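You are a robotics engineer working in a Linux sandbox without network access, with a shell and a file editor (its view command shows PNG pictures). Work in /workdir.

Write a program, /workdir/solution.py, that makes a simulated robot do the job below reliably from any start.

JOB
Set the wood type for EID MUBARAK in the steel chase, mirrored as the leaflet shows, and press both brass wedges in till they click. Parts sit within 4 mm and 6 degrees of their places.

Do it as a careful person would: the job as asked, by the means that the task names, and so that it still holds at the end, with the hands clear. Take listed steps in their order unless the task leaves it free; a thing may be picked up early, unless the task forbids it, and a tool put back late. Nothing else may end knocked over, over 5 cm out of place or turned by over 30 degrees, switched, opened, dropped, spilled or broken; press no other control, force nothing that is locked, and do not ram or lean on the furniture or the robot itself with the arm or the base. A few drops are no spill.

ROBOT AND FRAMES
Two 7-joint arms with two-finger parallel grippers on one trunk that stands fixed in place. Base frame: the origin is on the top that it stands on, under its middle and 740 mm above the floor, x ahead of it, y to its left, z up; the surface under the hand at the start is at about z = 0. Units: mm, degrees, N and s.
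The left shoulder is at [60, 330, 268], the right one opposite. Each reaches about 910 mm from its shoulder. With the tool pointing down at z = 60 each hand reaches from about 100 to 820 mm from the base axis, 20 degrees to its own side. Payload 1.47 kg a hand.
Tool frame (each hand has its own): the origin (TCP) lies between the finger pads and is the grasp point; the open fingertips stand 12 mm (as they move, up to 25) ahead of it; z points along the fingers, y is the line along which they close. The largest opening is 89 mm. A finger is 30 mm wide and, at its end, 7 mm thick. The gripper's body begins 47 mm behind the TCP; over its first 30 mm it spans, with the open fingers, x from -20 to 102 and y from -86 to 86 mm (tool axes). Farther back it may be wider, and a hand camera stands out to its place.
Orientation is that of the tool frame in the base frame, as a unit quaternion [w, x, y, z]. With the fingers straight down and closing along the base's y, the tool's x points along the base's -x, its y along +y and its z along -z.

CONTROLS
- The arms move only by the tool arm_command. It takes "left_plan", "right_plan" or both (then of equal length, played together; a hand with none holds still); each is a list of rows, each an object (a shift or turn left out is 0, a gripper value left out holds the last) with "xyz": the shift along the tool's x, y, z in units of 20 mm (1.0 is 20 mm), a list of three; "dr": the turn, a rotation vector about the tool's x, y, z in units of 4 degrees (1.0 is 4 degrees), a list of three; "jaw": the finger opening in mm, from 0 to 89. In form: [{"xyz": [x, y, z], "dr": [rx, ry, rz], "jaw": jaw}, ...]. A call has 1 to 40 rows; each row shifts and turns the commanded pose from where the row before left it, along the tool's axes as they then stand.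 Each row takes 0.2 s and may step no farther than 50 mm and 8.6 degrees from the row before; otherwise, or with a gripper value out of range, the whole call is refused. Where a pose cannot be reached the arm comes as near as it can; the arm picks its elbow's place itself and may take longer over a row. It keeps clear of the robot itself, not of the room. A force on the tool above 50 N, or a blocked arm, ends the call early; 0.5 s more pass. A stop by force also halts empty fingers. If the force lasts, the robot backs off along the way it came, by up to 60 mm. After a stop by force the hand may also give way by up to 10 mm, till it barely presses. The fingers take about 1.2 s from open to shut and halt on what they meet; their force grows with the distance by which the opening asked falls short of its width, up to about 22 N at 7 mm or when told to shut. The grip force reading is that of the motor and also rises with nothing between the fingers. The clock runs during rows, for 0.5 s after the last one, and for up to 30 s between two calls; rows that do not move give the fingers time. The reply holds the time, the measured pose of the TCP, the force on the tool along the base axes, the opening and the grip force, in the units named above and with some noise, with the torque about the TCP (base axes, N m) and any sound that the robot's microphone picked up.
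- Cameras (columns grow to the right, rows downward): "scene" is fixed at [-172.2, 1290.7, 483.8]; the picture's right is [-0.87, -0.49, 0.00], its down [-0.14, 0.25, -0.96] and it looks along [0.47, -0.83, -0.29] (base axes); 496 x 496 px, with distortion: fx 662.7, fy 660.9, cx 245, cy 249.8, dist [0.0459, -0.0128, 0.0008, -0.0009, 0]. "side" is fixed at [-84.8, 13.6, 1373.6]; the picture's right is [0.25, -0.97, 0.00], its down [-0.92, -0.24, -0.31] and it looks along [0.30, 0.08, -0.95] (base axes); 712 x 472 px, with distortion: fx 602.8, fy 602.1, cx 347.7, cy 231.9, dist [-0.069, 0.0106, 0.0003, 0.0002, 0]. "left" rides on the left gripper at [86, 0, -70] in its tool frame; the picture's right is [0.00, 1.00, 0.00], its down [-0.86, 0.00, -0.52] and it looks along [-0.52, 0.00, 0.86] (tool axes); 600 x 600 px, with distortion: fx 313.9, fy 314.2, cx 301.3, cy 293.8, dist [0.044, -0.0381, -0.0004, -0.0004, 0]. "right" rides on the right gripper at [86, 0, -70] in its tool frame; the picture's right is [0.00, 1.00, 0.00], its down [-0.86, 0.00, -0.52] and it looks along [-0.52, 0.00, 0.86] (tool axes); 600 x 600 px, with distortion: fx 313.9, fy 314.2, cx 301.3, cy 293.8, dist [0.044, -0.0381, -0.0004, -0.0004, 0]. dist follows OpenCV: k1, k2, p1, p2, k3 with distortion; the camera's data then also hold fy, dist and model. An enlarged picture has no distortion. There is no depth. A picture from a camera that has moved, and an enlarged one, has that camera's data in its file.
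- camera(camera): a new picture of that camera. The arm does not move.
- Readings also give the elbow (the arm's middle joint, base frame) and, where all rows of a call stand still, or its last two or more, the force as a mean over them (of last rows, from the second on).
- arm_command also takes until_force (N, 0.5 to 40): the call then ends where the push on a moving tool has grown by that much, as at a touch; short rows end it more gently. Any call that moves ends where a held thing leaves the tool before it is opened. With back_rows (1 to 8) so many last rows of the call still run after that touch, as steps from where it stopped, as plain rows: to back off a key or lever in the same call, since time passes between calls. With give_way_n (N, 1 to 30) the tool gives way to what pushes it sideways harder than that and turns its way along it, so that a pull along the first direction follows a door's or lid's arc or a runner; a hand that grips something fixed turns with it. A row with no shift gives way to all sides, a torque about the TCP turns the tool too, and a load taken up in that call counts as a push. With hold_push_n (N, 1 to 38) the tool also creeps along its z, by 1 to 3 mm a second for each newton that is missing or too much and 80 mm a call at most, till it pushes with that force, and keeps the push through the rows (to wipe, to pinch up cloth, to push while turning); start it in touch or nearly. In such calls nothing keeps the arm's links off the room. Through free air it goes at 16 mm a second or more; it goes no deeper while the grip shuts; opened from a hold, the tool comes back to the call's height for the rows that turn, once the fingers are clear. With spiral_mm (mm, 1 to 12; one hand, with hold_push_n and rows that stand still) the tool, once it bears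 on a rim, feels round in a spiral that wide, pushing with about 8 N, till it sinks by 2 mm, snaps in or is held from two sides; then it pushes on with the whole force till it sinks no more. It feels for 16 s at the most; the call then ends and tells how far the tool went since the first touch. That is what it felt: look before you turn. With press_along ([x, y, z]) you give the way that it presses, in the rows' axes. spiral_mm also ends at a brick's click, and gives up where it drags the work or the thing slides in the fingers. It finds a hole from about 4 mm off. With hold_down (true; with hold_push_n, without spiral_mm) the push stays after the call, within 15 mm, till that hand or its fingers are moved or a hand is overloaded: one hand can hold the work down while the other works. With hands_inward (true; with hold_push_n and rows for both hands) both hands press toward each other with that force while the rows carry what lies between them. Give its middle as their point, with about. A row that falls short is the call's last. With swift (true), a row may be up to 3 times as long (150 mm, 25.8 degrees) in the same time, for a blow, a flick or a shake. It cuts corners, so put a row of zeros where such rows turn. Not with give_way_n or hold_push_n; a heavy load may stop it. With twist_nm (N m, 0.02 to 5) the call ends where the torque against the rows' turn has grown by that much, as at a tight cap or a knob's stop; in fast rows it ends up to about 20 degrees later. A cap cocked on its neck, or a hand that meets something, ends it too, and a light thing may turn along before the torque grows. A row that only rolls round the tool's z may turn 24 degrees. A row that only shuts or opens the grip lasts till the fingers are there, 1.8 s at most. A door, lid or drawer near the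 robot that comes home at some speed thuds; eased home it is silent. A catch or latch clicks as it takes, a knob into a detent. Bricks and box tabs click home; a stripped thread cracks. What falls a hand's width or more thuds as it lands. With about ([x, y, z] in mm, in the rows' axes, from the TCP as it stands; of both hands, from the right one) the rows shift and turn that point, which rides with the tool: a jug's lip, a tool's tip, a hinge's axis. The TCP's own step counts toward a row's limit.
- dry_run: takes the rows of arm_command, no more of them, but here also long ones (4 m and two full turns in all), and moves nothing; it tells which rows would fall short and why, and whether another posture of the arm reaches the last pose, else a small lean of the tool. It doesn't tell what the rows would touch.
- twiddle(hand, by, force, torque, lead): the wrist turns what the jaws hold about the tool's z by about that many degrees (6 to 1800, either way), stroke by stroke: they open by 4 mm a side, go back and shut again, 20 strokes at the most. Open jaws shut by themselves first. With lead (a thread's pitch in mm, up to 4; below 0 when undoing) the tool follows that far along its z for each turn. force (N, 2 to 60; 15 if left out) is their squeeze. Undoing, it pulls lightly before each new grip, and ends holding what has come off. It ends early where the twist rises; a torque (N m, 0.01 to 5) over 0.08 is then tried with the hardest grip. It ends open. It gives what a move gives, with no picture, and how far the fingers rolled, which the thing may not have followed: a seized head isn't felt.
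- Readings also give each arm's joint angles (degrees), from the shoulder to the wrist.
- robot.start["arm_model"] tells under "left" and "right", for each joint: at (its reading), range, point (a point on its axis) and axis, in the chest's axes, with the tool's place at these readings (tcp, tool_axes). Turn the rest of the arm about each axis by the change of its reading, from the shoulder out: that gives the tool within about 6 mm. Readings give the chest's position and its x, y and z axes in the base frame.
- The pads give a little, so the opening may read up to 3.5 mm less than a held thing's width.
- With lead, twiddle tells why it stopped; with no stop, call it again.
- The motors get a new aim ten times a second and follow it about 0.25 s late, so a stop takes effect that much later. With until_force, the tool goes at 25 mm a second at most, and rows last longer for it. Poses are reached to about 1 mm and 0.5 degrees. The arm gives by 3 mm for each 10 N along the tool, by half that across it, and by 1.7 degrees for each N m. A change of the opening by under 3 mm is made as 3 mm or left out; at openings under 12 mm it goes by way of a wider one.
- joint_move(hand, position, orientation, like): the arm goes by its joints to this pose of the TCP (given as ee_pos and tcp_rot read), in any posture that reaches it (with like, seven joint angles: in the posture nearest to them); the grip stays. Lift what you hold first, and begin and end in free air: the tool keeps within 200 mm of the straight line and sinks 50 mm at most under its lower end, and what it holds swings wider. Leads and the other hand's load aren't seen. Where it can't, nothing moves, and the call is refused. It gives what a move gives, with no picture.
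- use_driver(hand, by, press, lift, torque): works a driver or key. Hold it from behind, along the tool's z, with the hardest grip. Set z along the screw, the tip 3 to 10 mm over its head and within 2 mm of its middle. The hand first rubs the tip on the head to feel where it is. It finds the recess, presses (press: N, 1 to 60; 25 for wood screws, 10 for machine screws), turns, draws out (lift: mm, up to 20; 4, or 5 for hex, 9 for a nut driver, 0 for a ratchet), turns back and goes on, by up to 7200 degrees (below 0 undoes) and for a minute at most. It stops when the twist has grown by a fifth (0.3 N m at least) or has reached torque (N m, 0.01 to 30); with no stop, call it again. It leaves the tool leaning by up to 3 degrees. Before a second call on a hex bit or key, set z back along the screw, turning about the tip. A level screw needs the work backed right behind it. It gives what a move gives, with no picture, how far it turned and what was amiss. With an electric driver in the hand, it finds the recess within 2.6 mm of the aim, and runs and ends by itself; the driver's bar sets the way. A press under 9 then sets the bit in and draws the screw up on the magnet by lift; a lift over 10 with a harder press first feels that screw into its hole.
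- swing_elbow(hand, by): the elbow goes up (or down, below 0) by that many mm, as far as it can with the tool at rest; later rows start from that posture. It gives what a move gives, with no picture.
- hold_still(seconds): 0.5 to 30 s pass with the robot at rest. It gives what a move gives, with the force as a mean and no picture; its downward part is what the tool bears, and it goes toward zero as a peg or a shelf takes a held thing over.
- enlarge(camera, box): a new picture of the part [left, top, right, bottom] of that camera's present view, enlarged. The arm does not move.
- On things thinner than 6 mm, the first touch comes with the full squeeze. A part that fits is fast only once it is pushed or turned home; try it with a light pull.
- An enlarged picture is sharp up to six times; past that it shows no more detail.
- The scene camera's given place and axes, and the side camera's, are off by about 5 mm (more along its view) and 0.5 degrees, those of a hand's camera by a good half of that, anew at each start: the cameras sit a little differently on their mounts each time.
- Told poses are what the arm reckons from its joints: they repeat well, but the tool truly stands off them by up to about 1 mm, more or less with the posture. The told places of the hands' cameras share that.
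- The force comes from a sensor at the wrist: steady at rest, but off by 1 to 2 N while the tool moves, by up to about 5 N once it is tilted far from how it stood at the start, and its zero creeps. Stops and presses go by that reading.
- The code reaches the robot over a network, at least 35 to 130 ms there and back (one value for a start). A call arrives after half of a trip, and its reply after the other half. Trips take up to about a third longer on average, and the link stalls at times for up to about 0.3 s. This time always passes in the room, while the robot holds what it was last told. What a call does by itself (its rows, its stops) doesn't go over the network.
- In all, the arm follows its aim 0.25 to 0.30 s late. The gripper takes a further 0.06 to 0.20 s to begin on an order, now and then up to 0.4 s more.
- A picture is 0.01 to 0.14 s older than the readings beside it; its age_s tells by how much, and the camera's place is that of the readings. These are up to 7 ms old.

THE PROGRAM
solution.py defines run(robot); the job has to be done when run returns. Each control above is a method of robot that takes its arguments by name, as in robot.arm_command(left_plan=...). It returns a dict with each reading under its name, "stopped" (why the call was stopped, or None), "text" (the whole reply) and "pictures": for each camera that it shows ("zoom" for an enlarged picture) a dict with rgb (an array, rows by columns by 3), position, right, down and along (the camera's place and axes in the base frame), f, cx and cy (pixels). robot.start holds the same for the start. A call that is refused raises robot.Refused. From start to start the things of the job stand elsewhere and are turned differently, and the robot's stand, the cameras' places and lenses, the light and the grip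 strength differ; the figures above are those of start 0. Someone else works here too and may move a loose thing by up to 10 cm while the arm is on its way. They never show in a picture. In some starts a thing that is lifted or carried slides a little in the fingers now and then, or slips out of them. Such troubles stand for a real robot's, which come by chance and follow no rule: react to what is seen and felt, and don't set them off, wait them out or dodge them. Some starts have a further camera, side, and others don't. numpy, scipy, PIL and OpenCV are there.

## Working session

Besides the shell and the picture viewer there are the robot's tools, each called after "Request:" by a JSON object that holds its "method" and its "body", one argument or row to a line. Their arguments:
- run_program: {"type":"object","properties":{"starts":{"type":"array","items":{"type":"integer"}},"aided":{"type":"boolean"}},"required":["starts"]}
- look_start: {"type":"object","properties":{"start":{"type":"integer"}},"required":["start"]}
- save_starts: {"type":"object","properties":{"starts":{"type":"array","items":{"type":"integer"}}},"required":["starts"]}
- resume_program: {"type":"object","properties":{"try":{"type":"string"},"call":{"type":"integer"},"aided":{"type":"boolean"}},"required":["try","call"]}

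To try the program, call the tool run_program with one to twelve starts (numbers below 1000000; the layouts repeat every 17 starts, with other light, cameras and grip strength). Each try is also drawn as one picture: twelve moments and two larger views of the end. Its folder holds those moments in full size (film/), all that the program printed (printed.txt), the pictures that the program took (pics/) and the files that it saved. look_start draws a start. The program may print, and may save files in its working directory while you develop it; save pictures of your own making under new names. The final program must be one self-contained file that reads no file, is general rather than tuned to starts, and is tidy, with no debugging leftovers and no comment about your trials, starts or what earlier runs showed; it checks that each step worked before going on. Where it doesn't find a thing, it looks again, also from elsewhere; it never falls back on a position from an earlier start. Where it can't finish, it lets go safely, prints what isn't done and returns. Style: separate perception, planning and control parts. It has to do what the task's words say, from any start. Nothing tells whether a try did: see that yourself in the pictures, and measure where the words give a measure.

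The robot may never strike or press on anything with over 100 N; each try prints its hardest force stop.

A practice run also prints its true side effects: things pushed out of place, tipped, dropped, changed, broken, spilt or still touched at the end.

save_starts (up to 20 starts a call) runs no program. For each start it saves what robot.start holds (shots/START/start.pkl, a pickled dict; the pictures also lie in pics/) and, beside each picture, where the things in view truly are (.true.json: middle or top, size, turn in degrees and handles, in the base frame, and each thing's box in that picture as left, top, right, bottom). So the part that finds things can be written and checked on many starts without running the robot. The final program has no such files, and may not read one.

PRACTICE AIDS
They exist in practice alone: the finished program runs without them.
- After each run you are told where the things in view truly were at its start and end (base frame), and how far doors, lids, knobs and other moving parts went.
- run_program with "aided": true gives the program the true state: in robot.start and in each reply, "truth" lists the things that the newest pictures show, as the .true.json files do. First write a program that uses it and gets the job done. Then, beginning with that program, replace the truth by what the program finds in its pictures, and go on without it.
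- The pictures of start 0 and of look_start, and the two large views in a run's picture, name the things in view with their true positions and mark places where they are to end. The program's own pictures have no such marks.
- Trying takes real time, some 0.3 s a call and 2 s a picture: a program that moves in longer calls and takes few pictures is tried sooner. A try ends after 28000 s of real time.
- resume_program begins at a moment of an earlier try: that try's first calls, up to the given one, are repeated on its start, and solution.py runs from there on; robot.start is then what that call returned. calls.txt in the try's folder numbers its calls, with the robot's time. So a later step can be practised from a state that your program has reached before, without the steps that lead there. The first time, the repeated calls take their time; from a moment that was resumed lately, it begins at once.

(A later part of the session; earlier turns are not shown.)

```bash
cd /workdir && cat src/11_finding.py
```

```text
# ---- Finding the large things ----

TABLE_STEP = 8.0
TABLE = grid(np.arange(-80, 1200, TABLE_STEP), np.arange(-880, 960, TABLE_STEP), [0.0])[:, :, 0]


def agreement(picture, measure, points, values, yaws, mask=True):
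    """For each yaw and place on the table: how well a pattern of values at points agrees with the picture."""
    rim = int(np.linalg.norm(points[:, :2], axis=1).max() / TABLE_STEP) + 2
    layers = {}
    for z in np.unique(points[:, 2]):
        level = TABLE + z * Z
        seen = (picture.sees(level) & mask).astype(np.float32)
        value = measure(picture.colours(level, TABLE_STEP * picture.focal[0] / 1500)) * seen
        layers[z] = np.pad([seen, value, value ** 2], ((0, 0), (rim, rim), (rim, rim)))
    rows, columns = TABLE.shape[:2]
    scores = []
    for yaw in yaws:
        cells = np.round(apply(turn(Z, yaw), points)[:, :2] / TABLE_STEP).astype(int) + rim
        sums = {value: np.zeros((3, rows, columns), np.float32) for value in np.unique(values)}
        for (i, j), z, value in zip(cells, points[:, 2], values):
            sums[value] += layers[z][:, i:i + rows, j:j + columns]
        count, total, squares = sum(sums.values())
        count = np.maximum(count, 1)
        product = sum(value * part[1] for value, part in sums.items())
        pattern = sum(value * part[0] for value, part in sums.items())
        scatter = np.maximum(squares / count - (total / count) ** 2, 0) + 1e-3
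        scores.append((product - pattern * total / count) / np.sqrt(scatter))
    return np.array(scores) / (len(values) * values.std())


def best_place(scores, yaws):
    k, i, j = np.unravel_index(scores.argmax(), scores.shape)
    return flat(*TABLE[i, j], yaws[k])


def leaflet_pattern(spacing):
    width, height = LEAFLET_SIZE
    across, up = grid(np.arange(6 - width / 2, width / 2, 1.3 * spacing), np.arange(14, height, spacing)).reshape(-1, 2).T
    values = np.zeros(len(up))
    for left, right, bottom, top, shade in LEAFLET_PRINT:
        values[(across > left) & (across < right) & (up > bottom) & (up < top)] = np.log(shade)
    lean = np.radians(LEAFLET_LEAN)
    return np.column_stack([across, up * np.sin(lean), up * np.cos(lean)]), values


def refine_leaflet(pictures, pose):
    """The leaflet's pose near a guess, and how well its print then matches in each picture, up to 1."""
    points, values = leaflet_pattern(8)

    def matches(candidate):
        placed = apply(candidate, points)
        shades = [(brightness(picture.colours(placed[None]))[0], picture.sees(placed)) for picture in pictures]
        return np.array([np.corrcoef(shade[seen], values[seen])[0, 1] * np.sqrt(seen.mean())
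                         if seen.mean() > 0.2 else 0 for shade, seen in shades]).clip(0)

    for size in (6, 6, 3, 3, 1.5):
        pose = max((pose @ flat(x, y, 0, yaw / 2.5) for x, y, yaw in grid(*[(0, -size, size)] * 3).reshape(-1, 3)),
                   key=lambda candidate: np.sum(matches(candidate) ** 2))
    return pose, matches(pose)


def find_leaflet(pictures):
    """The leaflet's pose, or None."""
    yaws = np.arange(-165, -14, 7.5)
    scores = sum(agreement(picture, brightness, *leaflet_pattern(23), yaws).clip(0) ** 2 for picture in pictures)
    for _ in range(3):
        guess = best_place(scores, yaws)
        pose, matches = refine_leaflet(pictures, guess)
        if matches.max() > 0.5 and np.sum(matches ** 2) > 0.42:
            return pose
        scores[:, np.linalg.norm(TABLE - guess[:3, 3], axis=-1) < 40] = 0
    return None


FIRM = 5.0


def is_chase(found):
    return found.hits > 70 and share(found) > 0.55 and found.weakest > 0.35


def find_chase(picture, mask, blockers=()):
    """The chase's pose, or None."""
    points = grid((-126, -112, -90, -45, 0, 45, 90, 112, 126), (-63, -28, 0, 28, 63), [12]).reshape(-1, 3)
    in_slot = np.any([(points[:, 1] == line.y) & (np.abs(points[:, 0]) < line.half_length) for line in LINES], 0)
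    in_bed = (np.abs(points[:, :2]) < CHASE_BED).all(1) & ~in_slot
    around = along_outline(rectangle(*CHASE_HALF[:2] + 14), 36)[0] + 12 * Z
    yaws = np.arange(0, 360, 6)
    scores = (agreement(picture, redness, points, in_bed * 1.0, yaws, mask).clip(0)
              * agreement(picture, woodiness, np.vstack([points, around]),
                          np.r_[np.zeros(len(points)), np.ones(len(around))], yaws, mask).clip(0))
    fits = []
    for _ in range(4):
        guess = best_place(scores, yaws)
        scores[:, np.linalg.norm(TABLE - guess[:3, 3], axis=-1) < 14] = 0
        fits += [fit([picture], SHAPES["chase"], guess @ turn(Z, yaw), NEAR_LEVEL, 12.0, blockers) for yaw in (0, 180)]
    best = max(fits, key=lambda found: found.hits * found.weakest)
    turned_round = fit([picture], SHAPES["chase"], best.pose @ turn(Z, 180), NEAR_LEVEL, 3.0, blockers)
    is_sure = is_chase(best) and best.firmness > FIRM and best.hits > max(280, turned_round.hits + 15)
    return best.pose if is_sure else None


def find_boards(pictures, mask):
    inside = grid(np.linspace(-120, 120, 6), (-58, 0, 58), [8]).reshape(-1, 3)
    around = along_outline(rectangle(*BOARD_HALF[:2] + 12), 45)[0] + 8 * Z
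    yaws = np.arange(0, 180, 6)
    scores = sum(agreement(p, warmth, np.vstack([inside, around]), np.r_[np.zeros(len(inside)), np.ones(len(around))],
                           yaws, mask).clip(0) ** 2 for p in pictures)
    boards = []
    while scores.max() > 0.5 and len(boards) < 2:
        found = fit(pictures, SHAPES["board"], best_place(scores, yaws), NEAR_LEVEL, 12.0)
        scores[:, box_distance(Box(found.pose, BOARD_HALF), TABLE) < 50] = 0
        if share(found) > 0.2:
            boards.append(found.pose)
    return boards


# ---- Finding the type and the wedges ----

PATCH_STEP, PATCH_CELLS = 2.0, 21
TYPE_YAWS = np.arange(0, 360, 12)


def type_templates():
    """For each kind and yaw: a block's face as weights that add up to nil, and the cells that it covers."""
    faces, covers, fine = [], [], 8
    for (kind, outlines), yaw in itertools.product(GLYPHS.items(), TYPE_YAWS):
        drawn = []
        for polygons in (outlines, [rectangle(max(HALF[kind][0], 8.0), 17.5)]):
            canvas = np.zeros((PATCH_CELLS * fine,) * 2, np.float32)
            turned = [np.array(polygon) @ turn(Z, yaw)[:2, :2].T for polygon in polygons]
            cv2.fillPoly(canvas, [np.int32((p[:, ::-1] / PATCH_STEP + PATCH_CELLS / 2) * fine) for p in turned], 1.0)
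            drawn.append(cv2.resize(canvas, (PATCH_CELLS,) * 2, interpolation=cv2.INTER_AREA))
        glyph, cover = cv2.GaussianBlur(drawn[0], (0, 0), 0.5).ravel(), drawn[1].ravel()
        centred = np.average(glyph, weights=cover) - glyph
        faces.append(cover * centred / np.sqrt(np.sum(cover * centred ** 2) * cover.sum()))
        covers.append(cover / cover.sum())
    return np.array(faces).T, np.array(covers).T


TYPE_FACES, TYPE_COVERS = type_templates()


def match_type(picture, plane, wanted, kinds=tuple(GLYPHS)):
    """The cells of a plane grid that may hold a glyph, and their match with each kind at each yaw."""
    blur = 0.4 * PATCH_STEP / picture.pixel_size(plane[wanted].mean(0))
    view = woodiness(picture.colours(plane, blur))
    view -= view.mean()
    busy = cv2.blur(view ** 2, (13, 13)) - cv2.blur(view, (13, 13)) ** 2 > 0.08 ** 2
    windows = np.lib.stride_tricks.sliding_window_view(np.pad(view, PATCH_CELLS // 2, "edge"), (PATCH_CELLS,) * 2)
    patches = windows[wanted & busy].reshape(-1, PATCH_CELLS ** 2)
    chosen = np.repeat([kind in kinds for kind in GLYPHS], len(TYPE_YAWS))
    faces, covers = TYPE_FACES[:, chosen], TYPE_COVERS[:, chosen]
    scatter = np.maximum(patches ** 2 @ covers - (patches @ covers) ** 2, 0) + 0.08 ** 2
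    return plane[wanted & busy], (patches @ faces / np.sqrt(scatter)).reshape(-1, len(kinds), len(TYPE_YAWS))


def level_grid(places, z, step):
    low, high = places.min(0) - 24, places.max(0) + 24
    return grid(np.arange(low[0], high[0], step), np.arange(low[1], high[1], step), [z])[:, :, 0]


def cells_of(places):
    return tuple(np.clip(np.round((places[..., k] - TABLE[0, 0, k]) / TABLE_STEP).astype(int), 0, TABLE.shape[k] - 1)
                 for k in (0, 1))


def spot_type(picture, mask):
    """Places over the masked cells of the table that look like a glyph, the likeliest first."""
    level = level_grid(TABLE[mask], 26.0, PATCH_STEP)
    places, matches = match_type(picture, level, mask[cells_of(level)])
    scores = (matches.max(2) - 0.08 * (np.array(list(GLYPHS)) == "I")).max(1, initial=0)
    spots = []
    while scores.size and scores.max() > 0.55:
        spots.append((float(scores.max()), places[scores.argmax()]))
        scores[np.linalg.norm(places - spots[-1][1], axis=1) < 21] = 0
    return spots


def spot_brass(picture, mask):
    """Places over the masked cells of the table that have the colour and size of a wedge."""
    level = level_grid(TABLE[mask], 11.0, 1.5)
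    rgb, wanted = picture.colours(level, 0.8), mask[cells_of(level)]
    yellow = yellowness(rgb)
    brass = (yellow > np.percentile(yellow[wanted], 70) + 0.22) & (rgb[..., 1] > 0.6 * rgb[..., 0])
    brass = cv2.morphologyEx((brass & picture.sees(level)).astype(np.uint8), cv2.MORPH_OPEN, np.ones((5, 5)))
    count, labels = cv2.connectedComponents(brass)
    blobs = [labels == k for k in range(1, count)]
    return sorted(((float(yellow[blob].mean()), level[blob].mean(0)) for blob in blobs
                   if 200 < blob.sum() * 1.5 ** 2 < 2500 and wanted[blob].mean() > 0.3), key=lambda spot: -spot[0])


# ---- Telling what a thing is and how it lies ----

def body(kind, pose):
    return Box(pose, HALF[kind])


def lowest(kind, pose):
    return (apply(pose, WEDGE_CORNERS) if kind == "wedge" else corners(body(kind, pose)))[:, 2].min()


def level(pose, axis):
    """The orientation that a pose takes when one of its axes is turned upward by the shortest way."""
    up = pose[:3, :3] @ axis
    hinge = unit(np.cross(up, Z))
    return turn(hinge, swing(hinge, up, Z)) @ pose_of(axes=pose[:3, :3])


def upper_axis(pose):
    k = np.abs(pose[2, :3]).argmax()
    return np.eye(3)[k] * np.sign(pose[2, k])


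def at_height(kind, pose, eye, floor):
    """The pose, moved along the line of sight until the part's lowest corner is at this height."""
    ray = pose[:3, 3] - eye
    return shift(*ray * (floor - lowest(kind, pose)) / ray[2]) @ pose


def settle(picture, kind, found, floors, blockers, shapes=SHAPES):
    """Of the ways in which a freely fitted part can rest, the one that the picture bears out best.
    Its error is raised where that way is an unusual one; the floors map heights to such a rise."""
    up = upper_axis(found.pose)
    face = apply(found.pose, up * HALF[kind])
    lying = shift(*face) @ level(found.pose, up) @ shift(*-up * HALF[kind])
    ray, options = face - picture.eye, []
    for floor, doubt in floors.items():
        guess = shift(*ray * (floor - lowest(kind, lying)) / ray[2]) @ lying
        resting = fit([picture], shapes[kind], guess, LEVEL, 2.0, blockers)
        options.append(resting._replace(error=resting.error + doubt))
        if angle_between(lying, found.pose) > 5:
            guess = at_height(kind, found.pose, picture.eye, floor)
            leaning = fit([picture], shapes[kind], guess, LEANING, 1.5, blockers)
            options.append(leaning._replace(error=1.2 * leaning.error + 0.02 + 0.02 * (floor > 0) + doubt
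                                            + 0.02 * max(abs(lowest(kind, leaning.pose) - floor) - 1, 0)))
    return min(options, key=lambda option: option.error)


def star_upright(picture, pose, blockers):
    """Of the five poses that look alike in a star's glyph, the one that fits its block."""
    centre = shift(0, -1.6, 0)
    poses = [pose @ centre @ turn(Z, 72 * k) @ inverse(centre) for k in range(5)]
    rims = [find_edges(picture, face_rim("star"), candidate, 1.5, blockers) for candidate in poses]
    return poses[np.argmax([np.sum(rim.weights * np.exp(-(rim.offsets / 0.6) ** 2)) for rim in rims])]


def stands_alone(picture, pose):
    """Whether a bar is of ink, with plain wood beside it and nothing like it beyond its ends: so the
    glyph I differs from the stem of another glyph and from a shadow."""
    colours = picture.colours(apply(pose, grid((-5.3, 0, 5.3), np.arange(-13, 14, 2), [10])[:, :, 0]))
    beyond = picture.colours(apply(pose, grid((-20, 20), (-1, 0, 1), [11.5])[:, :, 0][..., [1, 0, 2]])).mean(1)
    ink, sides = np.median(colours[1], 0), colours[[0, 2]]
    wood = np.percentile(woodiness(sides) - woodiness(ink), 15, axis=1) > 0.25
    warmer = np.median(warmth(sides), 1) - warmth(ink) > 0.08
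    ends = np.linalg.norm(np.log((beyond + 10) / (ink + 10)), axis=1) > 0.2
    return (wood & warmer).any() and ends.all()


def identify_type(picture, place, blockers):
    """The kind and the free fit of a glyph near a place; both are None where there is none."""
    around = level_grid(place[None] + [[-16], [16]], 26.0, PATCH_STEP)
    places, matches = match_type(picture, around, np.linalg.norm(around - place, axis=-1) < 13)
    if not len(places):
        return None, None
    best, options = matches.max(0), []
    for _ in range(7):
        k, j = np.unravel_index(best.argmax(), best.shape)
        best[k, (j + np.arange(-2, 3)) % len(TYPE_YAWS)] = -1
        kind = list(GLYPHS)[k]
        if kind in ("star", "I"):
            best[k] = -1
        guess = flat(*places[matches[:, k, j].argmax()] - 11.5 * Z, TYPE_YAWS[j])
        options.append((kind, fit([picture], SHAPES[kind], guess, FREE, 4.0, blockers)))
    kind, found = max(options, key=lambda option: merit(option[1]))
    if share(found) < 0.85 or found.seen < 0.55 * len(SHAPES[kind].signs) or not -8 < lowest(kind, found.pose) < 32:
        return None, None
    if kind == "I" and not stands_alone(picture, found.pose):
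        return None, None
    return kind, found._replace(pose=star_upright(picture, found.pose, blockers)) if kind == "star" else found


def tumbled_guesses(picture, kind, places):
    """Poses near the places in which a block's glyph, tilted in any way, matches; the best first."""
    cells = grid(*[np.arange(-40, 40.1, PATCH_STEP)] * 2, [0])[:, :, 0]
    wanted = np.abs(cells).max(-1) <= 18
    slants = [np.eye(4)] + [turn(apply(turn(Z, heading), X), slant)
                            for slant, count in ((28, 6), (46, 10), (60, 14)) for heading in np.arange(count) * 360 / count]
    guesses = []
    for place, slant in itertools.product(places, slants):
        sight = unit(picture.eye - place)
        hinge = unit(np.cross(Z, sight))
        plane = shift(*place) @ turn(hinge, swing(hinge, Z, sight)) @ slant
        if plane[2, 2] > -0.3:
            middles, matches = match_type(picture, apply(plane, cells), wanted, [kind])
            if matches.max(initial=0) > 0.6:
                cell, _, k = np.unravel_index(matches.argmax(), matches.shape)
                face = pose_of(middles[cell], plane[:3, :3]) @ turn(Z, TYPE_YAWS[k]) @ shift(z=-HALF[kind][2])
                guesses.append((matches.max(), face))
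    return [pose for _, pose in sorted(guesses, key=lambda guess: -guess[0])]


def identify_tumbled(picture, kind, guess, floors, blockers):
    """The fit of a block that may lean or lie on its side, if both its glyph and its wood are there; else None."""
    guess = at_height(kind, guess, picture.eye, min(floors))
    found = fit([picture], SHAPES[kind], guess, (30, 30, 10, 20, 20, 30), 4.0, blockers)
    if share(found) < 0.75 or found.seen < 0.45 * len(SHAPES[kind].signs):
        return None
    centre = shift(0, -1.6, 0)
    alike = [found.pose @ centre @ turn(Z, 72 * k) @ inverse(centre) for k in range(5 if kind == "star" else 1)]
    found = max((fit([picture], SECOND_SHAPES[kind], pose, FREE, 3.0, blockers) for pose in alike), key=merit)
    found = settle(picture, kind, found, floors, blockers, SECOND_SHAPES)
    return found if share(found) > 0.75 else None


def track(picture, kind, pose, floors, blockers, shapes):
    """The fit of a part that lies within some millimetres of a pose."""
    guesses = [pose, shift(*pose[:3, 3]) @ level(pose, upper_axis(pose))]
    guesses += [slide(picture, shapes[kind], guess, 8.0, blockers) for guess in guesses]
    fits = [fit([picture], shapes[kind], guess, (10, 10, 4, 8, 8, 10), reach, blockers)
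            for guess, reach in zip(guesses, (5.0, 5.0, 2.0, 2.0))]
    free = max(fits, key=merit)
    resting = settle(picture, kind, free, floors, blockers, shapes)
    alike = distance(resting.pose, free.pose) < 6 and angle_between(resting.pose, free.pose) < 6
    return free._replace(pose=resting.pose) if alike and share(free) > share(resting) else resting


def fit_in_hand(picture, shapes, kind, guess, tool):
    spread = (2, 0.5, 1.5, 0.7, 5, 0.7) if kind == "wedge" else (5, 0.5, 3, 0.7, 8, 1.5)
    return max((fit([picture], shapes[kind], guess, spread, reach, axes=tool[:3, :3]) for reach in (2.5, 7.0)), key=merit)


def hangs_upside_down(picture, pose, tool):
    """Whether a held wedge fits the picture better with its tapered end the other way."""
    upright, turned = (merit(fit_in_hand(picture, SHAPES, "wedge", pose @ turn(Y, angle), tool)) for angle in (0, 180))
    return turned > upright


def wedge_fits(picture, place, floors, blockers):
    """Fits of a wedge near a place, one for each way that it may rest, the best first."""
    ways = (turn(Y, -90), 360), (np.eye(4), 180), (turn(Y, 180), 180), (turn(X, 90), 360)
    outlines = [fit([picture], SECOND_SHAPES["wedge"], flat(*place, yaw) @ way, (30, 30, 5, 15, 15, 30), 6.0, blockers)
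                for way, turns in ways for yaw in range(0, turns, 30)]
    guesses = [found.pose for found in distinct(outlines, 5)]
    aside = unit(np.cross(guesses[0][:3, 1], place - picture.eye))
    guesses += [shift(*offset * aside) @ guesses[0] @ turn(Y, angle) for offset in (0, 4, -4) for angle in (0, 90, 180, 270)]
    fits = [fit([picture], SHAPES["wedge"], guess, (30, 30, 3, 12, 12, 30), 3.0, blockers) for guess in guesses]
    return distinct([settle(picture, "wedge", found, floors, blockers) for found in distinct(fits, 5)], 5)


def distinct(fits, most):
    """The best fits of a wedge that point different ways."""
    chosen = []
    for found in sorted(fits, key=merit, reverse=True):
        if len(chosen) < most and all(found.pose[:3, 2] @ other.pose[:3, 2] < 0.9 for other in chosen):
            chosen.append(found)
    return chosen


def shows_brass(picture, pose, blockers):
    """Whether a good part of a wedge's outline has brass inside it."""
    edges = find_edges(picture, SECOND_SHAPES["wedge"], pose, 3.0, blockers)
    return edges.weights.sum() > 0.3 * max(len(edges.weights), 25)


def is_clear_cut(fits):
    """Whether the best fit of a wedge leaves no doubt about its tapered end."""
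    best = fits[0]
    return share(best) > 0.85 and all(merit(best) - merit(other) > 0.45 * best.seen for other in fits
                                      if other.pose[:3, 2] @ best.pose[:3, 2] < 0.7)
```

```bash
cd /workdir && cat src/12_scene.py src/20_arm.py
```

```text
# ---- What is known of the scene ----

SHARP = 0.75


class Part:
    """A block or a wedge. Of a wedge it may not be sure yet which end is the tapered one. The pose of
    a part that a hand has put down is known by feel."""

    def __init__(self, kind, pose, sure=True):
        self.kind, self.pose, self.sure = kind, pose, sure
        self.slot = None
        self.held = self.felt = False


class Scene:
    def __init__(self):
        self.leaflet = self.chase = None
        self.boards, self.parts = [], []
        self.table_points, self.bumps, self.last_seen = [], [], {}

    def forget(self, part):
        self.parts.remove(part)
        self.last_seen[part.kind] = part.pose[:3, 3]

    def boxes(self, without=None):
        boxes = [body(part.kind, part.pose) for part in self.parts if part is not without and not part.held]
        boxes += [Box(board @ shift(z=BOARD_HALF[2]), BOARD_HALF) for board in self.boards]
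        return boxes + ([] if self.chase is None else [Box(self.chase @ shift(z=CHASE_HALF[2]), CHASE_HALF)])

    def bodies(self, without=None):
        return [Box(part.pose, HALF[part.kind] + 0.3 * part.held - 0.2) for part in self.parts if part is not without]

    def blockers(self, place, without=None):
        """The things that may hide a part at a place."""
        walls = [] if self.chase is None else [Box(self.chase @ wall.pose, wall.half) for wall in CHASE_WALLS]
        return ([box for box in self.bodies(without) if box_distance(box, place) < 90]
                + [box for box in walls if box_distance(box, place) < 35])

    def loose(self, kind):
        return [part for part in self.parts if part.kind == kind and part.slot is None]

    def in_slot(self, slot):
        return next((part for part in self.parts if part.slot is slot), None)

    def lacks(self, kind):
        return sum(part.kind == kind for part in self.parts) < sum(slot.kind == kind for slot in SLOTS)

    def is_complete(self):
        return self.chase is not None and not any(self.lacks(kind) for kind in HALF)

    def open_table(self):
        """The cells of the table's plane that are neither under the leaflet nor behind the wall."""
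        x, y, _ = np.moveaxis(apply(inverse(self.leaflet), TABLE), -1, 0)
        return (y < WALL_BEHIND_LEAFLET) & ~((np.abs(x) < LEAFLET_SIZE[0] / 2) & (y > 0))

    def is_on_table(self, places):
        """Whether places lie between things that were seen standing on the table."""
        points = np.array(self.table_points + [corner[:2] for box in self.boxes() for corner in corners(box)])
        return Delaunay(points).find_simplex(places[:, :2]) >= 0

    def over_chase(self, places, rim=0.0):
        if self.chase is None:
            return np.zeros(np.shape(places)[:-1], bool)
        return (np.abs(apply(inverse(self.chase), places)[..., :2]) < CHASE_HALF[:2] + rim).all(-1)

    def floors(self, place, without=None):
        """The heights at which a part's lowest corner may be at a place, each with a doubt about it."""
        if self.over_chase(place, -10):
            floors = {CHASE_FLOOR: 0.0, CHASE_TOP: 0.0}
        else:
            off_board = min((box_distance(Box(board, BOARD_HALF + 100 * Z), place) for board in self.boards), default=99)
            floors = {0.0: 0.08 * (off_board < -15), 2 * BOARD_HALF[2]: 0.04 * len(self.boards) * (off_board > 15)}
            if self.over_chase(place, 10):
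                floors[CHASE_TOP] = 0.0
        for part in self.parts:
            box = body(part.kind, part.pose)
            if part is not without and not part.held and box_distance(box, np.r_[place[:2], part.pose[2, 3]]) < 5:
                floors[corners(box)[:, 2].max()] = 0.02
        return floors

    def well_seen(self, picture, balls, steepest=50.0):
        """The cells of the table over which a picture would show a part well; the balls hide some."""
        rays = TABLE + 20 * Z - picture.eye
        seen = self.open_table() & (np.linalg.norm(rays[..., :2], axis=-1) < -rays[..., 2] * np.tan(np.radians(steepest)))
        for offset in (20 * X, -20 * X, 20 * Y, -20 * Y):
            seen[seen] = picture.sees(TABLE[seen] + 20 * Z + offset, [body(p.kind, p.pose) for p in self.parts if p.held])
        ways, centres = unit(rays[seen]), balls[:, :3] - picture.eye
        along = np.clip(ways @ centres.T, 0, np.linalg.norm(rays[seen], axis=1)[:, None])
        seen[seen] = (np.sum(centres ** 2, 1) - 2 * along * (ways @ centres.T) + along ** 2 > (0.85 * balls[:, 3]) ** 2).all(1)
        return seen

    def shows_set_type(self, picture):
        """Whether a picture shows any of the blocks that are set, still in its place."""
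        return any(share(fit([picture], SHAPES[part.kind], part.pose, (2, 2, 1, 1, 1, 1), 3.0)) > 0.7
                   for part in self.parts if part.slot and part.kind not in ("I", "wedge"))

    def follow_chase(self, picture, search=False):
        """Finds the chase anew in a picture, with what lies in it; tells whether it did."""
        pose = None
        if self.chase is not None:
            guess = flat(*self.chase[:2, 3], 0, yaw_of(self.chase))
            found = fit([picture], SHAPES["chase"], guess, (2, 30, 1, 0.3, 0.3, 30), 5.0, self.bodies(), guess[:3, :3])
            unmoved = distance(found.pose, self.chase) < 4 and angle_between(found.pose, self.chase) < 1.5
            if is_chase(found) and (unmoved or found.firmness > FIRM):
                pose = found.pose
            elif unmoved and found.hits > 70 and self.shows_set_type(picture):
                pose = found.pose
        if pose is None and search:
            pose = find_chase(picture, self.open_table(), [body(p.kind, p.pose) for p in self.parts if p.held])
        if pose is None:
            return False
        for part in self.parts:
            if self.over_chase(part.pose[:3, 3]) and not part.held:
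                part.pose = pose @ inverse(self.chase) @ part.pose
        self.chase = pose
        return True

    def follow_part(self, picture, part):
        """Finds a part anew, near where it was thought to be; tells whether it did."""
        kind, place = part.kind, part.pose[:3, 3]
        blockers = self.blockers(place, part)
        levelled = shift(*place) @ level(part.pose, upper_axis(part.pose))
        for felt, shapes in itertools.product((True, False)[not part.felt:], (SHAPES, SECOND_SHAPES)):
            if felt:
                found = min((fit([picture], shapes[kind], guess, (3, 3, 0.7, 1, 1, 3), 3.0, blockers)
                             for guess in (part.pose, levelled)), key=lambda option: option.error)
            else:
                found = track(picture, kind, part.pose, self.floors(place, part), blockers, shapes)
            least = 0.7 if shapes[kind].measure is None else 0.8
            if share(found) > least + 0.06 * felt and angle_between(found.pose, part.pose) < 32:
                if kind != "wedge" or shows_brass(picture, found.pose, blockers):
                    part.pose, part.felt = found.pose, felt
                    return True
        return False

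    def is_in_view(self, picture, part):
        shape = SHAPES[part.kind] if part.pose[2, 2] > 0.9 else SECOND_SHAPES[part.kind]
        points = apply(part.pose, shape.edges(apply(inverse(part.pose), picture.eye))[0])
        return len(points) > 30 and picture.sees(points, self.blockers(part.pose[:3, 3], part)).mean() > 0.6

    def unknown_spots(self, picture, mask):
        """Places in a picture that look like a part where none is known: whether of brass, and where."""
        if not mask.any():
            return []
        spots = [(True, place) for _, place in spot_brass(picture, mask)]
        spots += [(False, place) for score, place in spot_type(picture, mask) if score > 0.7 or not self.over_chase(place, 8)]
        known = [part for part in self.parts if not part.held]
        return [(brass, place) for brass, place in spots
                if all(box_distance(body(part.kind, part.pose), place - 8 * Z * (not brass)) > 5 for part in known)]

    def identify(self, picture, brass, place):
        """Adds the part that a picture shows at a spot, if it shows one."""
        blockers, floors = self.blockers(place), self.floors(place)
        if brass:
            fits = wedge_fits(picture, place, floors, blockers)
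            part = Part("wedge", fits[0].pose, is_clear_cut(fits))
            certain = share(fits[0]) > 0.6 and shows_brass(picture, part.pose, blockers)
        else:
            kind, found = identify_type(picture, place, blockers)
            if kind is None:
                return None
            found = settle(picture, kind, found, floors, blockers)
            part, certain = Part(kind, found.pose), share(found) > 0.8
        if not certain or any(distance(other.pose, part.pose) < 11 for other in self.parts):
            return None
        if not self.lacks(part.kind) and (self.over_chase(place, 8) or not self.loose(part.kind)):
            return None
        self.parts.append(part)
        self.table_points.append(part.pose[:2, 3])
        return part

    def take_in(self, picture, mask):
        """Brings the parts over the masked cells up to date with a sharp picture; gives those seen again."""
        seen = []
        for part in list(self.parts):
            place = part.pose[:3, 3]
            if part.held or not mask[cells_of(place)] or picture.pixel_size(place) > SHARP:
                continue
            if self.is_in_view(picture, part):
                if self.follow_part(picture, part):
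                    seen.append(part)
                elif part.slot is None:
                    self.forget(part)
        for brass, place in self.unknown_spots(picture, mask)[:6]:
            if picture.pixel_size(place) < SHARP:
                self.identify(picture, brass, place)
        self.raise_sunken()
        return seen

    def raise_sunken(self):
        """Raises the parts that were seen a little too low onto the table or the board."""
        for part in self.parts:
            if not part.held and not self.over_chase(part.pose[:3, 3]):
                depths = np.array([0, 2 * BOARD_HALF[2]]) - lowest(part.kind, part.pose)
                part.pose = shift(z=depths[depths < 2.5].max(initial=0)) @ part.pose

    def find_tumbled(self, picture, kind, near, radius):
        """Adds a block of this kind that leans or lies on its side near a place, if the picture shows one."""
        places = grid(*[np.arange(-radius, radius + 1, 36)] * 2, [22]).reshape(-1, 3) + near * (1, 1, 0)
        known = self.bodies()
        guesses = [guess for guess in tumbled_guesses(picture, kind, places[picture.sees(places)])
                   if not any(hides(box, picture.eye, apply(guess, [HALF[kind] * Z - 3 * Z]))[0]
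                              and distance(box.pose, guess) < 18 for box in known)]
        fits = [identify_tumbled(picture, kind, guess, self.floors(guess[:3, 3]), self.blockers(guess[:3, 3]))
                for guess in guesses[:16]]
        fits = [found for found in fits if found and all(distance(box.pose, found.pose) > 11 for box in known)]
        if fits:
            self.parts.append(Part(kind, max(fits, key=merit).pose))

    def find_taper(self, picture, wedge):
        """Settles how a wedge lies, from a picture along its length."""
        place = wedge.pose[:3, 3]
        fits = wedge_fits(picture, place, self.floors(place, wedge), self.blockers(place, wedge))
        if share(fits[0]) > 0.7:
            wedge.pose, wedge.sure, wedge.felt = fits[0].pose, is_clear_cut(fits), False
            self.raise_sunken()

    def follow_held(self, picture, part, tool):
        """Finds how a held part sits in the fingers; tells whether it did."""
        for shapes in (SHAPES, SECOND_SHAPES):
            found = fit_in_hand(picture, shapes, part.kind, part.pose, tool)
            if share(found) > 0.65:
                part.pose = found.pose
                return True
        return False

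    def in_the_way(self, part, pose, room, others):
        """The one of the others that comes nearest to a part in this pose, if it leaves less room; else None."""
        points = apply(pose, grid(*[np.linspace(-half, half, 9) for half in HALF[part.kind]]).reshape(-1, 3))
        gaps = {other: box_distance(body(other.kind, other.pose), points).min() for other in others if other is not part}
        return min((other for other in gaps if gaps[other] < room), key=gaps.get, default=None)

    def misfit(self, part, slot):
        """How far a part is from its place: its shift in the chase's axes, and the angle."""
        goal = self.chase @ slot.pose
        turns = (0, 180) if part.kind in ("I", "wedge") else (0,)
        return apply(inverse(goal), part.pose[:3, 3]), min(angle_between(goal @ turn(Z, a), part.pose) for a in turns)

    def sits(self, part, slot):
        """Whether a part is well within what is allowed; a wedge may still stand proud."""
        offset, angle = self.misfit(part, slot)
        middle, allowed = ((1, 0, 1), (2.8, 2.0, 3.5)) if part.kind == "wedge" else ((0.5, 0, 0), (2.8, 2.0, 2.0))
        return bool(np.all(np.abs(offset - middle) < allowed)) and angle < 4.5


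# ======================================================================================
# Planning
# ======================================================================================

# ---- The arms ----

FULL_OPENING = 88.8
FINGER_HALF_WIDTH = 15.0
# Balls (x, y, z, radius) round a gripper's body and camera in its tool frame, and round the mast.
BODY_BALLS = np.array([(0, -32, -66, 24), (0, 0, -66, 24), (0, 32, -66, 24), (0, -22, -100, 34), (0, 22, -100, 34),
                       (0, 0, -140, 44), (0, 0, -190, 44), (88, 0, -74, 20), (56, 0, -100, 14),
                       (-48, 0, -112, 22), (-48, 0, -135, 22)], float)
MAST_BALLS = np.array([(0, 0, 15, 52), (0, 0, 60, 48), (45, 0, 88, 38), (-70, 0, 88, 42)]
                      + [(5 - 0.36 * z, 0, 100 + z, 34) for z in range(0, 600, 40)] + [(-230, 0, 780, 150)], float)


def tip_reach(opening):
    """How far the fingertips stand ahead of the TCP."""
    return np.sqrt(55 ** 2 - ((opening - 18) / 2) ** 2) - 29.5


def finger_balls(opening):
    """Balls round the two fingers and their links; the tips are drawn by points."""
    face, tip, edge = opening / 2, tip_reach(opening), FINGER_HALF_WIDTH
    one = [(x, face + y, tip, 0) for x in np.linspace(-edge, edge, 9) for y in (0, 7)]
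    one += [(x, face + y, tip - z, 0) for x in (-edge, edge) for y in (0, 7) for z in (5, 10, 16, 24)]
    one += [(x, face + 10, tip - z, 4) for x in (-4, 4) for z in (12, 20, 28)]
    one += [(0, face + 10, tip - 42, 15), (0, face + 20, tip - 58, 14), (0, 56 + face / 3, -52, 16)]
    return np.vstack([one, np.array(one) * (1, -1, 1, 1)])


def hand_boxes(tool, opening):
    """Boxes round what of a hand hides things from its camera."""
    face, tip = opening / 2, tip_reach(opening)
    boxes = [Box(shift(0, 0, -100), np.array([23, 58, 54]))]
    for side in (-1, 1):
        boxes += [Box(shift(0, side * (face + 3.6), tip - 22), np.array([16, 4.1, 21])),
                  Box(shift(0, side * (face + 8), tip - 32), np.array([10, 5, 19])),
                  Box(shift(0, side * (face + 7), tip - 44) @ turn(X, side * 25) @ shift(z=-28), np.array([15, 10, 32]))]
    return [Box(tool @ box.pose, box.half) for box in boxes]


def placed_balls(poses, balls):
    """The balls as they stand at each of the poses."""
    centres = balls[:, :3] @ poses[..., :3, :3].swapaxes(-1, -2) + poses[..., None, :3, 3]
    return np.concatenate([centres, np.broadcast_to(balls[:, 3:], centres.shape[:-1] + (1,))], -1)


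def spin(axes, angles):
    return Rotation.from_rotvec(axes * np.asarray(angles)[..., None], degrees=True).as_matrix()


def turned(rotations, vectors):
    return (rotations @ vectors[..., None])[..., 0]


def swings_for(axis, a, b, product):
    """The two angles about an axis that give a this dot product with b; NaN where there are none."""
    fixed = dot(a, axis) * dot(b, axis)
    cosine = (product - fixed) / np.maximum(np.hypot(dot(a, b) - fixed, dot(axis, np.cross(a, b))), 1e-9)
    apart = np.degrees(np.arccos(np.where(np.abs(cosine) <= 1, cosine, np.nan)))
    return swing(axis, a, b) + np.stack([-apart, apart])


class Arm:
    """Kinematics of an arm whose first three axes meet at the shoulder, the fifth and sixth at the wrist.
    Postures are rows of seven joint angles."""

    def __init__(self, start, side):
        model = start["arm_model"][side]
        chest = pose_of(start["chest position"], np.transpose(start["chest axes"]))
        self.rest, self.limits = np.array(model["at"]), np.array(model["range"]).T
        self.points, self.axes = apply(chest, model["point"]), unit(model["axis"] @ chest[:3, :3].T)
        self.tool = chest @ pose_of(model["tcp"], Rotation.from_matrix(np.transpose(model["tool_axes"])).as_matrix())
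        self.shoulder, self.wrist = self.points[1], self.points[4]
        self.column = np.array([(*self.shoulder[:2], z, 50) for z in np.arange(30, self.shoulder[2], 30)]
                               + [(*self.shoulder[:2], -10, 68)])
        cross = np.cross(np.eye(3), self.axes[:, None])
        self.generators = np.zeros((7, 4, 4))
        self.generators[:, :3, :3], self.generators[:, :3, 3] = cross, -turned(cross, self.points)

    def joint_motions(self, changes):
        angles = np.radians(changes)[..., None, None]
        return np.eye(4) + np.sin(angles) * self.generators + (1 - np.cos(angles)) * (self.generators @ self.generators)

    def forward(self, postures):
        """The tool's pose, and a point on each joint's axis with that axis."""
        links = self.joint_motions(postures - self.rest)
        for k in range(1, 7):
            links[..., k, :, :] = links[..., k - 1, :, :] @ links[..., k, :, :]
        return (links[..., 6, :, :] @ self.tool, turned(links[..., :3, :3], self.points) + links[..., :3, 3],
                turned(links[..., :3, :3], self.axes))

    def balls(self, postures):
        """Balls round the links from the shoulder to the wrist."""
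        tool, points, axes = self.forward(postures)
        _, shoulder, upper, elbow, wrist, _, _ = np.moveaxis(points, -2, 0)
        _, lift, _, bend, roll, nod, _ = np.moveaxis(axes, -2, 0) * np.sign(self.axes[0, 2])
        forearm = wrist + roll * dot(elbow - wrist, roll)[..., None]
        chain = [(shoulder, 58), (shoulder + 75 * lift, 62), (0.6 * shoulder + 0.4 * upper + 50 * lift, 68),
                 (0.35 * shoulder + 0.65 * upper, 55), (upper - 40 * bend, 62), (elbow, 58), (elbow - 80 * bend, 60),
                 (0.85 * forearm + 0.15 * wrist - 35 * bend, 65), (0.55 * forearm + 0.45 * wrist, 50),
                 (0.28 * forearm + 0.72 * wrist - 55 * nod, 48), (wrist - 50 * nod, 50), (wrist + 5 * nod, 50),
                 (tool[..., :3, 3] - 255 * tool[..., :3, 2], 52)]
        return np.stack([np.concatenate([c, np.full(c.shape[:-1] + (1,), r)], -1) for c, r in chain], -2)

    def postures(self, pose, spare=8.0):
        """Postures all over the range that put the tool at the pose."""
        a, rest = self.axes, self.rest
        last = np.arange(-172.0, 173.0, 4.0) - rest[6]
        rigid = pose @ inverse(self.tool) @ self.joint_motions(np.outer(-last, np.eye(7)[6]))[:, 6]
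        reach = turned(rigid[:, :3, :3], self.wrist) + rigid[:, :3, 3] - self.shoulder
        lower, upper = self.wrist - self.points[3], self.points[3] - self.shoulder
        bend = swings_for(a[3], lower, upper, (dot(reach, reach) - lower @ lower - upper @ upper) / 2)[1]
        last, rigid, reach, bend = (v[np.isfinite(bend)] for v in (last, rigid[:, :3, :3], reach, bend))
        if not len(bend):
            return np.zeros((0, 7))
        elbow, way = spin(a[3], bend), unit(reach)
        folded = unit(turned(elbow, lower) + upper)
        aimed = spin(unit(folded + way), np.full(len(way), 180.0))
        swivels = swings_for(way, turned(aimed @ elbow, a[4]), turned(rigid, a[5]), a[4] @ a[5])
        which = np.nonzero(np.isfinite(swivels))[1]
        if not len(which):
            return np.zeros((0, 7))
        upper_arm = spin(way[which], swivels[np.isfinite(swivels)]) @ aimed[which]
        second = swings_for(a[1], a[2], a[0], turned(upper_arm, a[2]) @ a[0]).ravel()
        which, upper_arm, second = (v[np.isfinite(second)] for v in (np.tile(which, 2), np.vstack([upper_arm] * 2), second))
        first = swing(a[0], turned(spin(a[1], second), a[2]), turned(upper_arm, a[2]))
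        third = swing(a[2], a[1], turned((spin(a[0], first) @ spin(a[1], second)).swapaxes(1, 2) @ upper_arm, a[1]))
        hand = (upper_arm @ elbow[which]).swapaxes(1, 2) @ rigid[which]
        fifth = swing(a[4], a[5], turned(hand, a[5]))
        sixth = -swing(a[5], a[4], turned(hand.swapaxes(1, 2), a[4]))
        found = np.column_stack([first, second, third, bend[which], fifth, sixth, last[which]]) + rest
        middle = self.limits.mean(0)
        found = (found - middle + 180) % 360 - 180 + middle
        return found[self.spare(found) > spare]

    def spare(self, postures):
        """The angle that is left to the nearest joint limit."""
        return np.minimum(postures - self.limits[0], self.limits[1] - postures).min(-1)

    def discomfort(self, postures):
        """A cost, counted in seconds, for postures that are near a limit, stretched, folded, twisted or low."""
        near_limit = np.maximum(32 - np.minimum(postures - self.limits[0], self.limits[1] - postures), 0) / 12
        elbow_height = self.forward(postures)[1][..., 3, 2]
        return (np.sum(near_limit ** 2, -1) + (np.maximum(60 - postures[..., 3], 0) / 12) ** 2
                + (np.maximum(postures[..., 3] - 146, 0) / 9) ** 2 + (np.maximum(-postures[..., 5], 0) / 30) ** 2
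                + (postures[..., 2] / 70) ** 2 + (postures[..., 4] / 90) ** 2
                + (np.maximum(380 - elbow_height, 0) / 90) ** 2)

    def follow(self, postures, poses):
        """Takes each posture through the tool poses by the least joint motion.
        Gives the postures on the way, and for each whether it got through."""
        way, through = [], np.ones(len(postures), bool)
        for pose in poses:
            before = postures
            for _ in range(3):
                tool, points, axes = self.forward(postures)
                error = np.hstack([(pose[:3, 3] - tool[:, :3, 3]) / 300,
                                   np.radians(turn_vector(pose[:3, :3] @ tool[:, :3, :3].swapaxes(1, 2)))])
                effect = np.concatenate([np.cross(axes, tool[:, None, :3, 3] - points) / 300, axes], -1)
                damped = effect.swapaxes(1, 2) @ effect + 1e-4 * np.eye(6)
                postures = postures + np.degrees(effect @ np.linalg.solve(damped, error[..., None]))[..., 0]
            through &= ((np.abs(error).max(1) < 0.002) & (self.spare(postures) > 4)
                        & (np.abs(postures - before).max(1) < 22))
            way.append(postures)
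        return np.stack(way, 1), through
```

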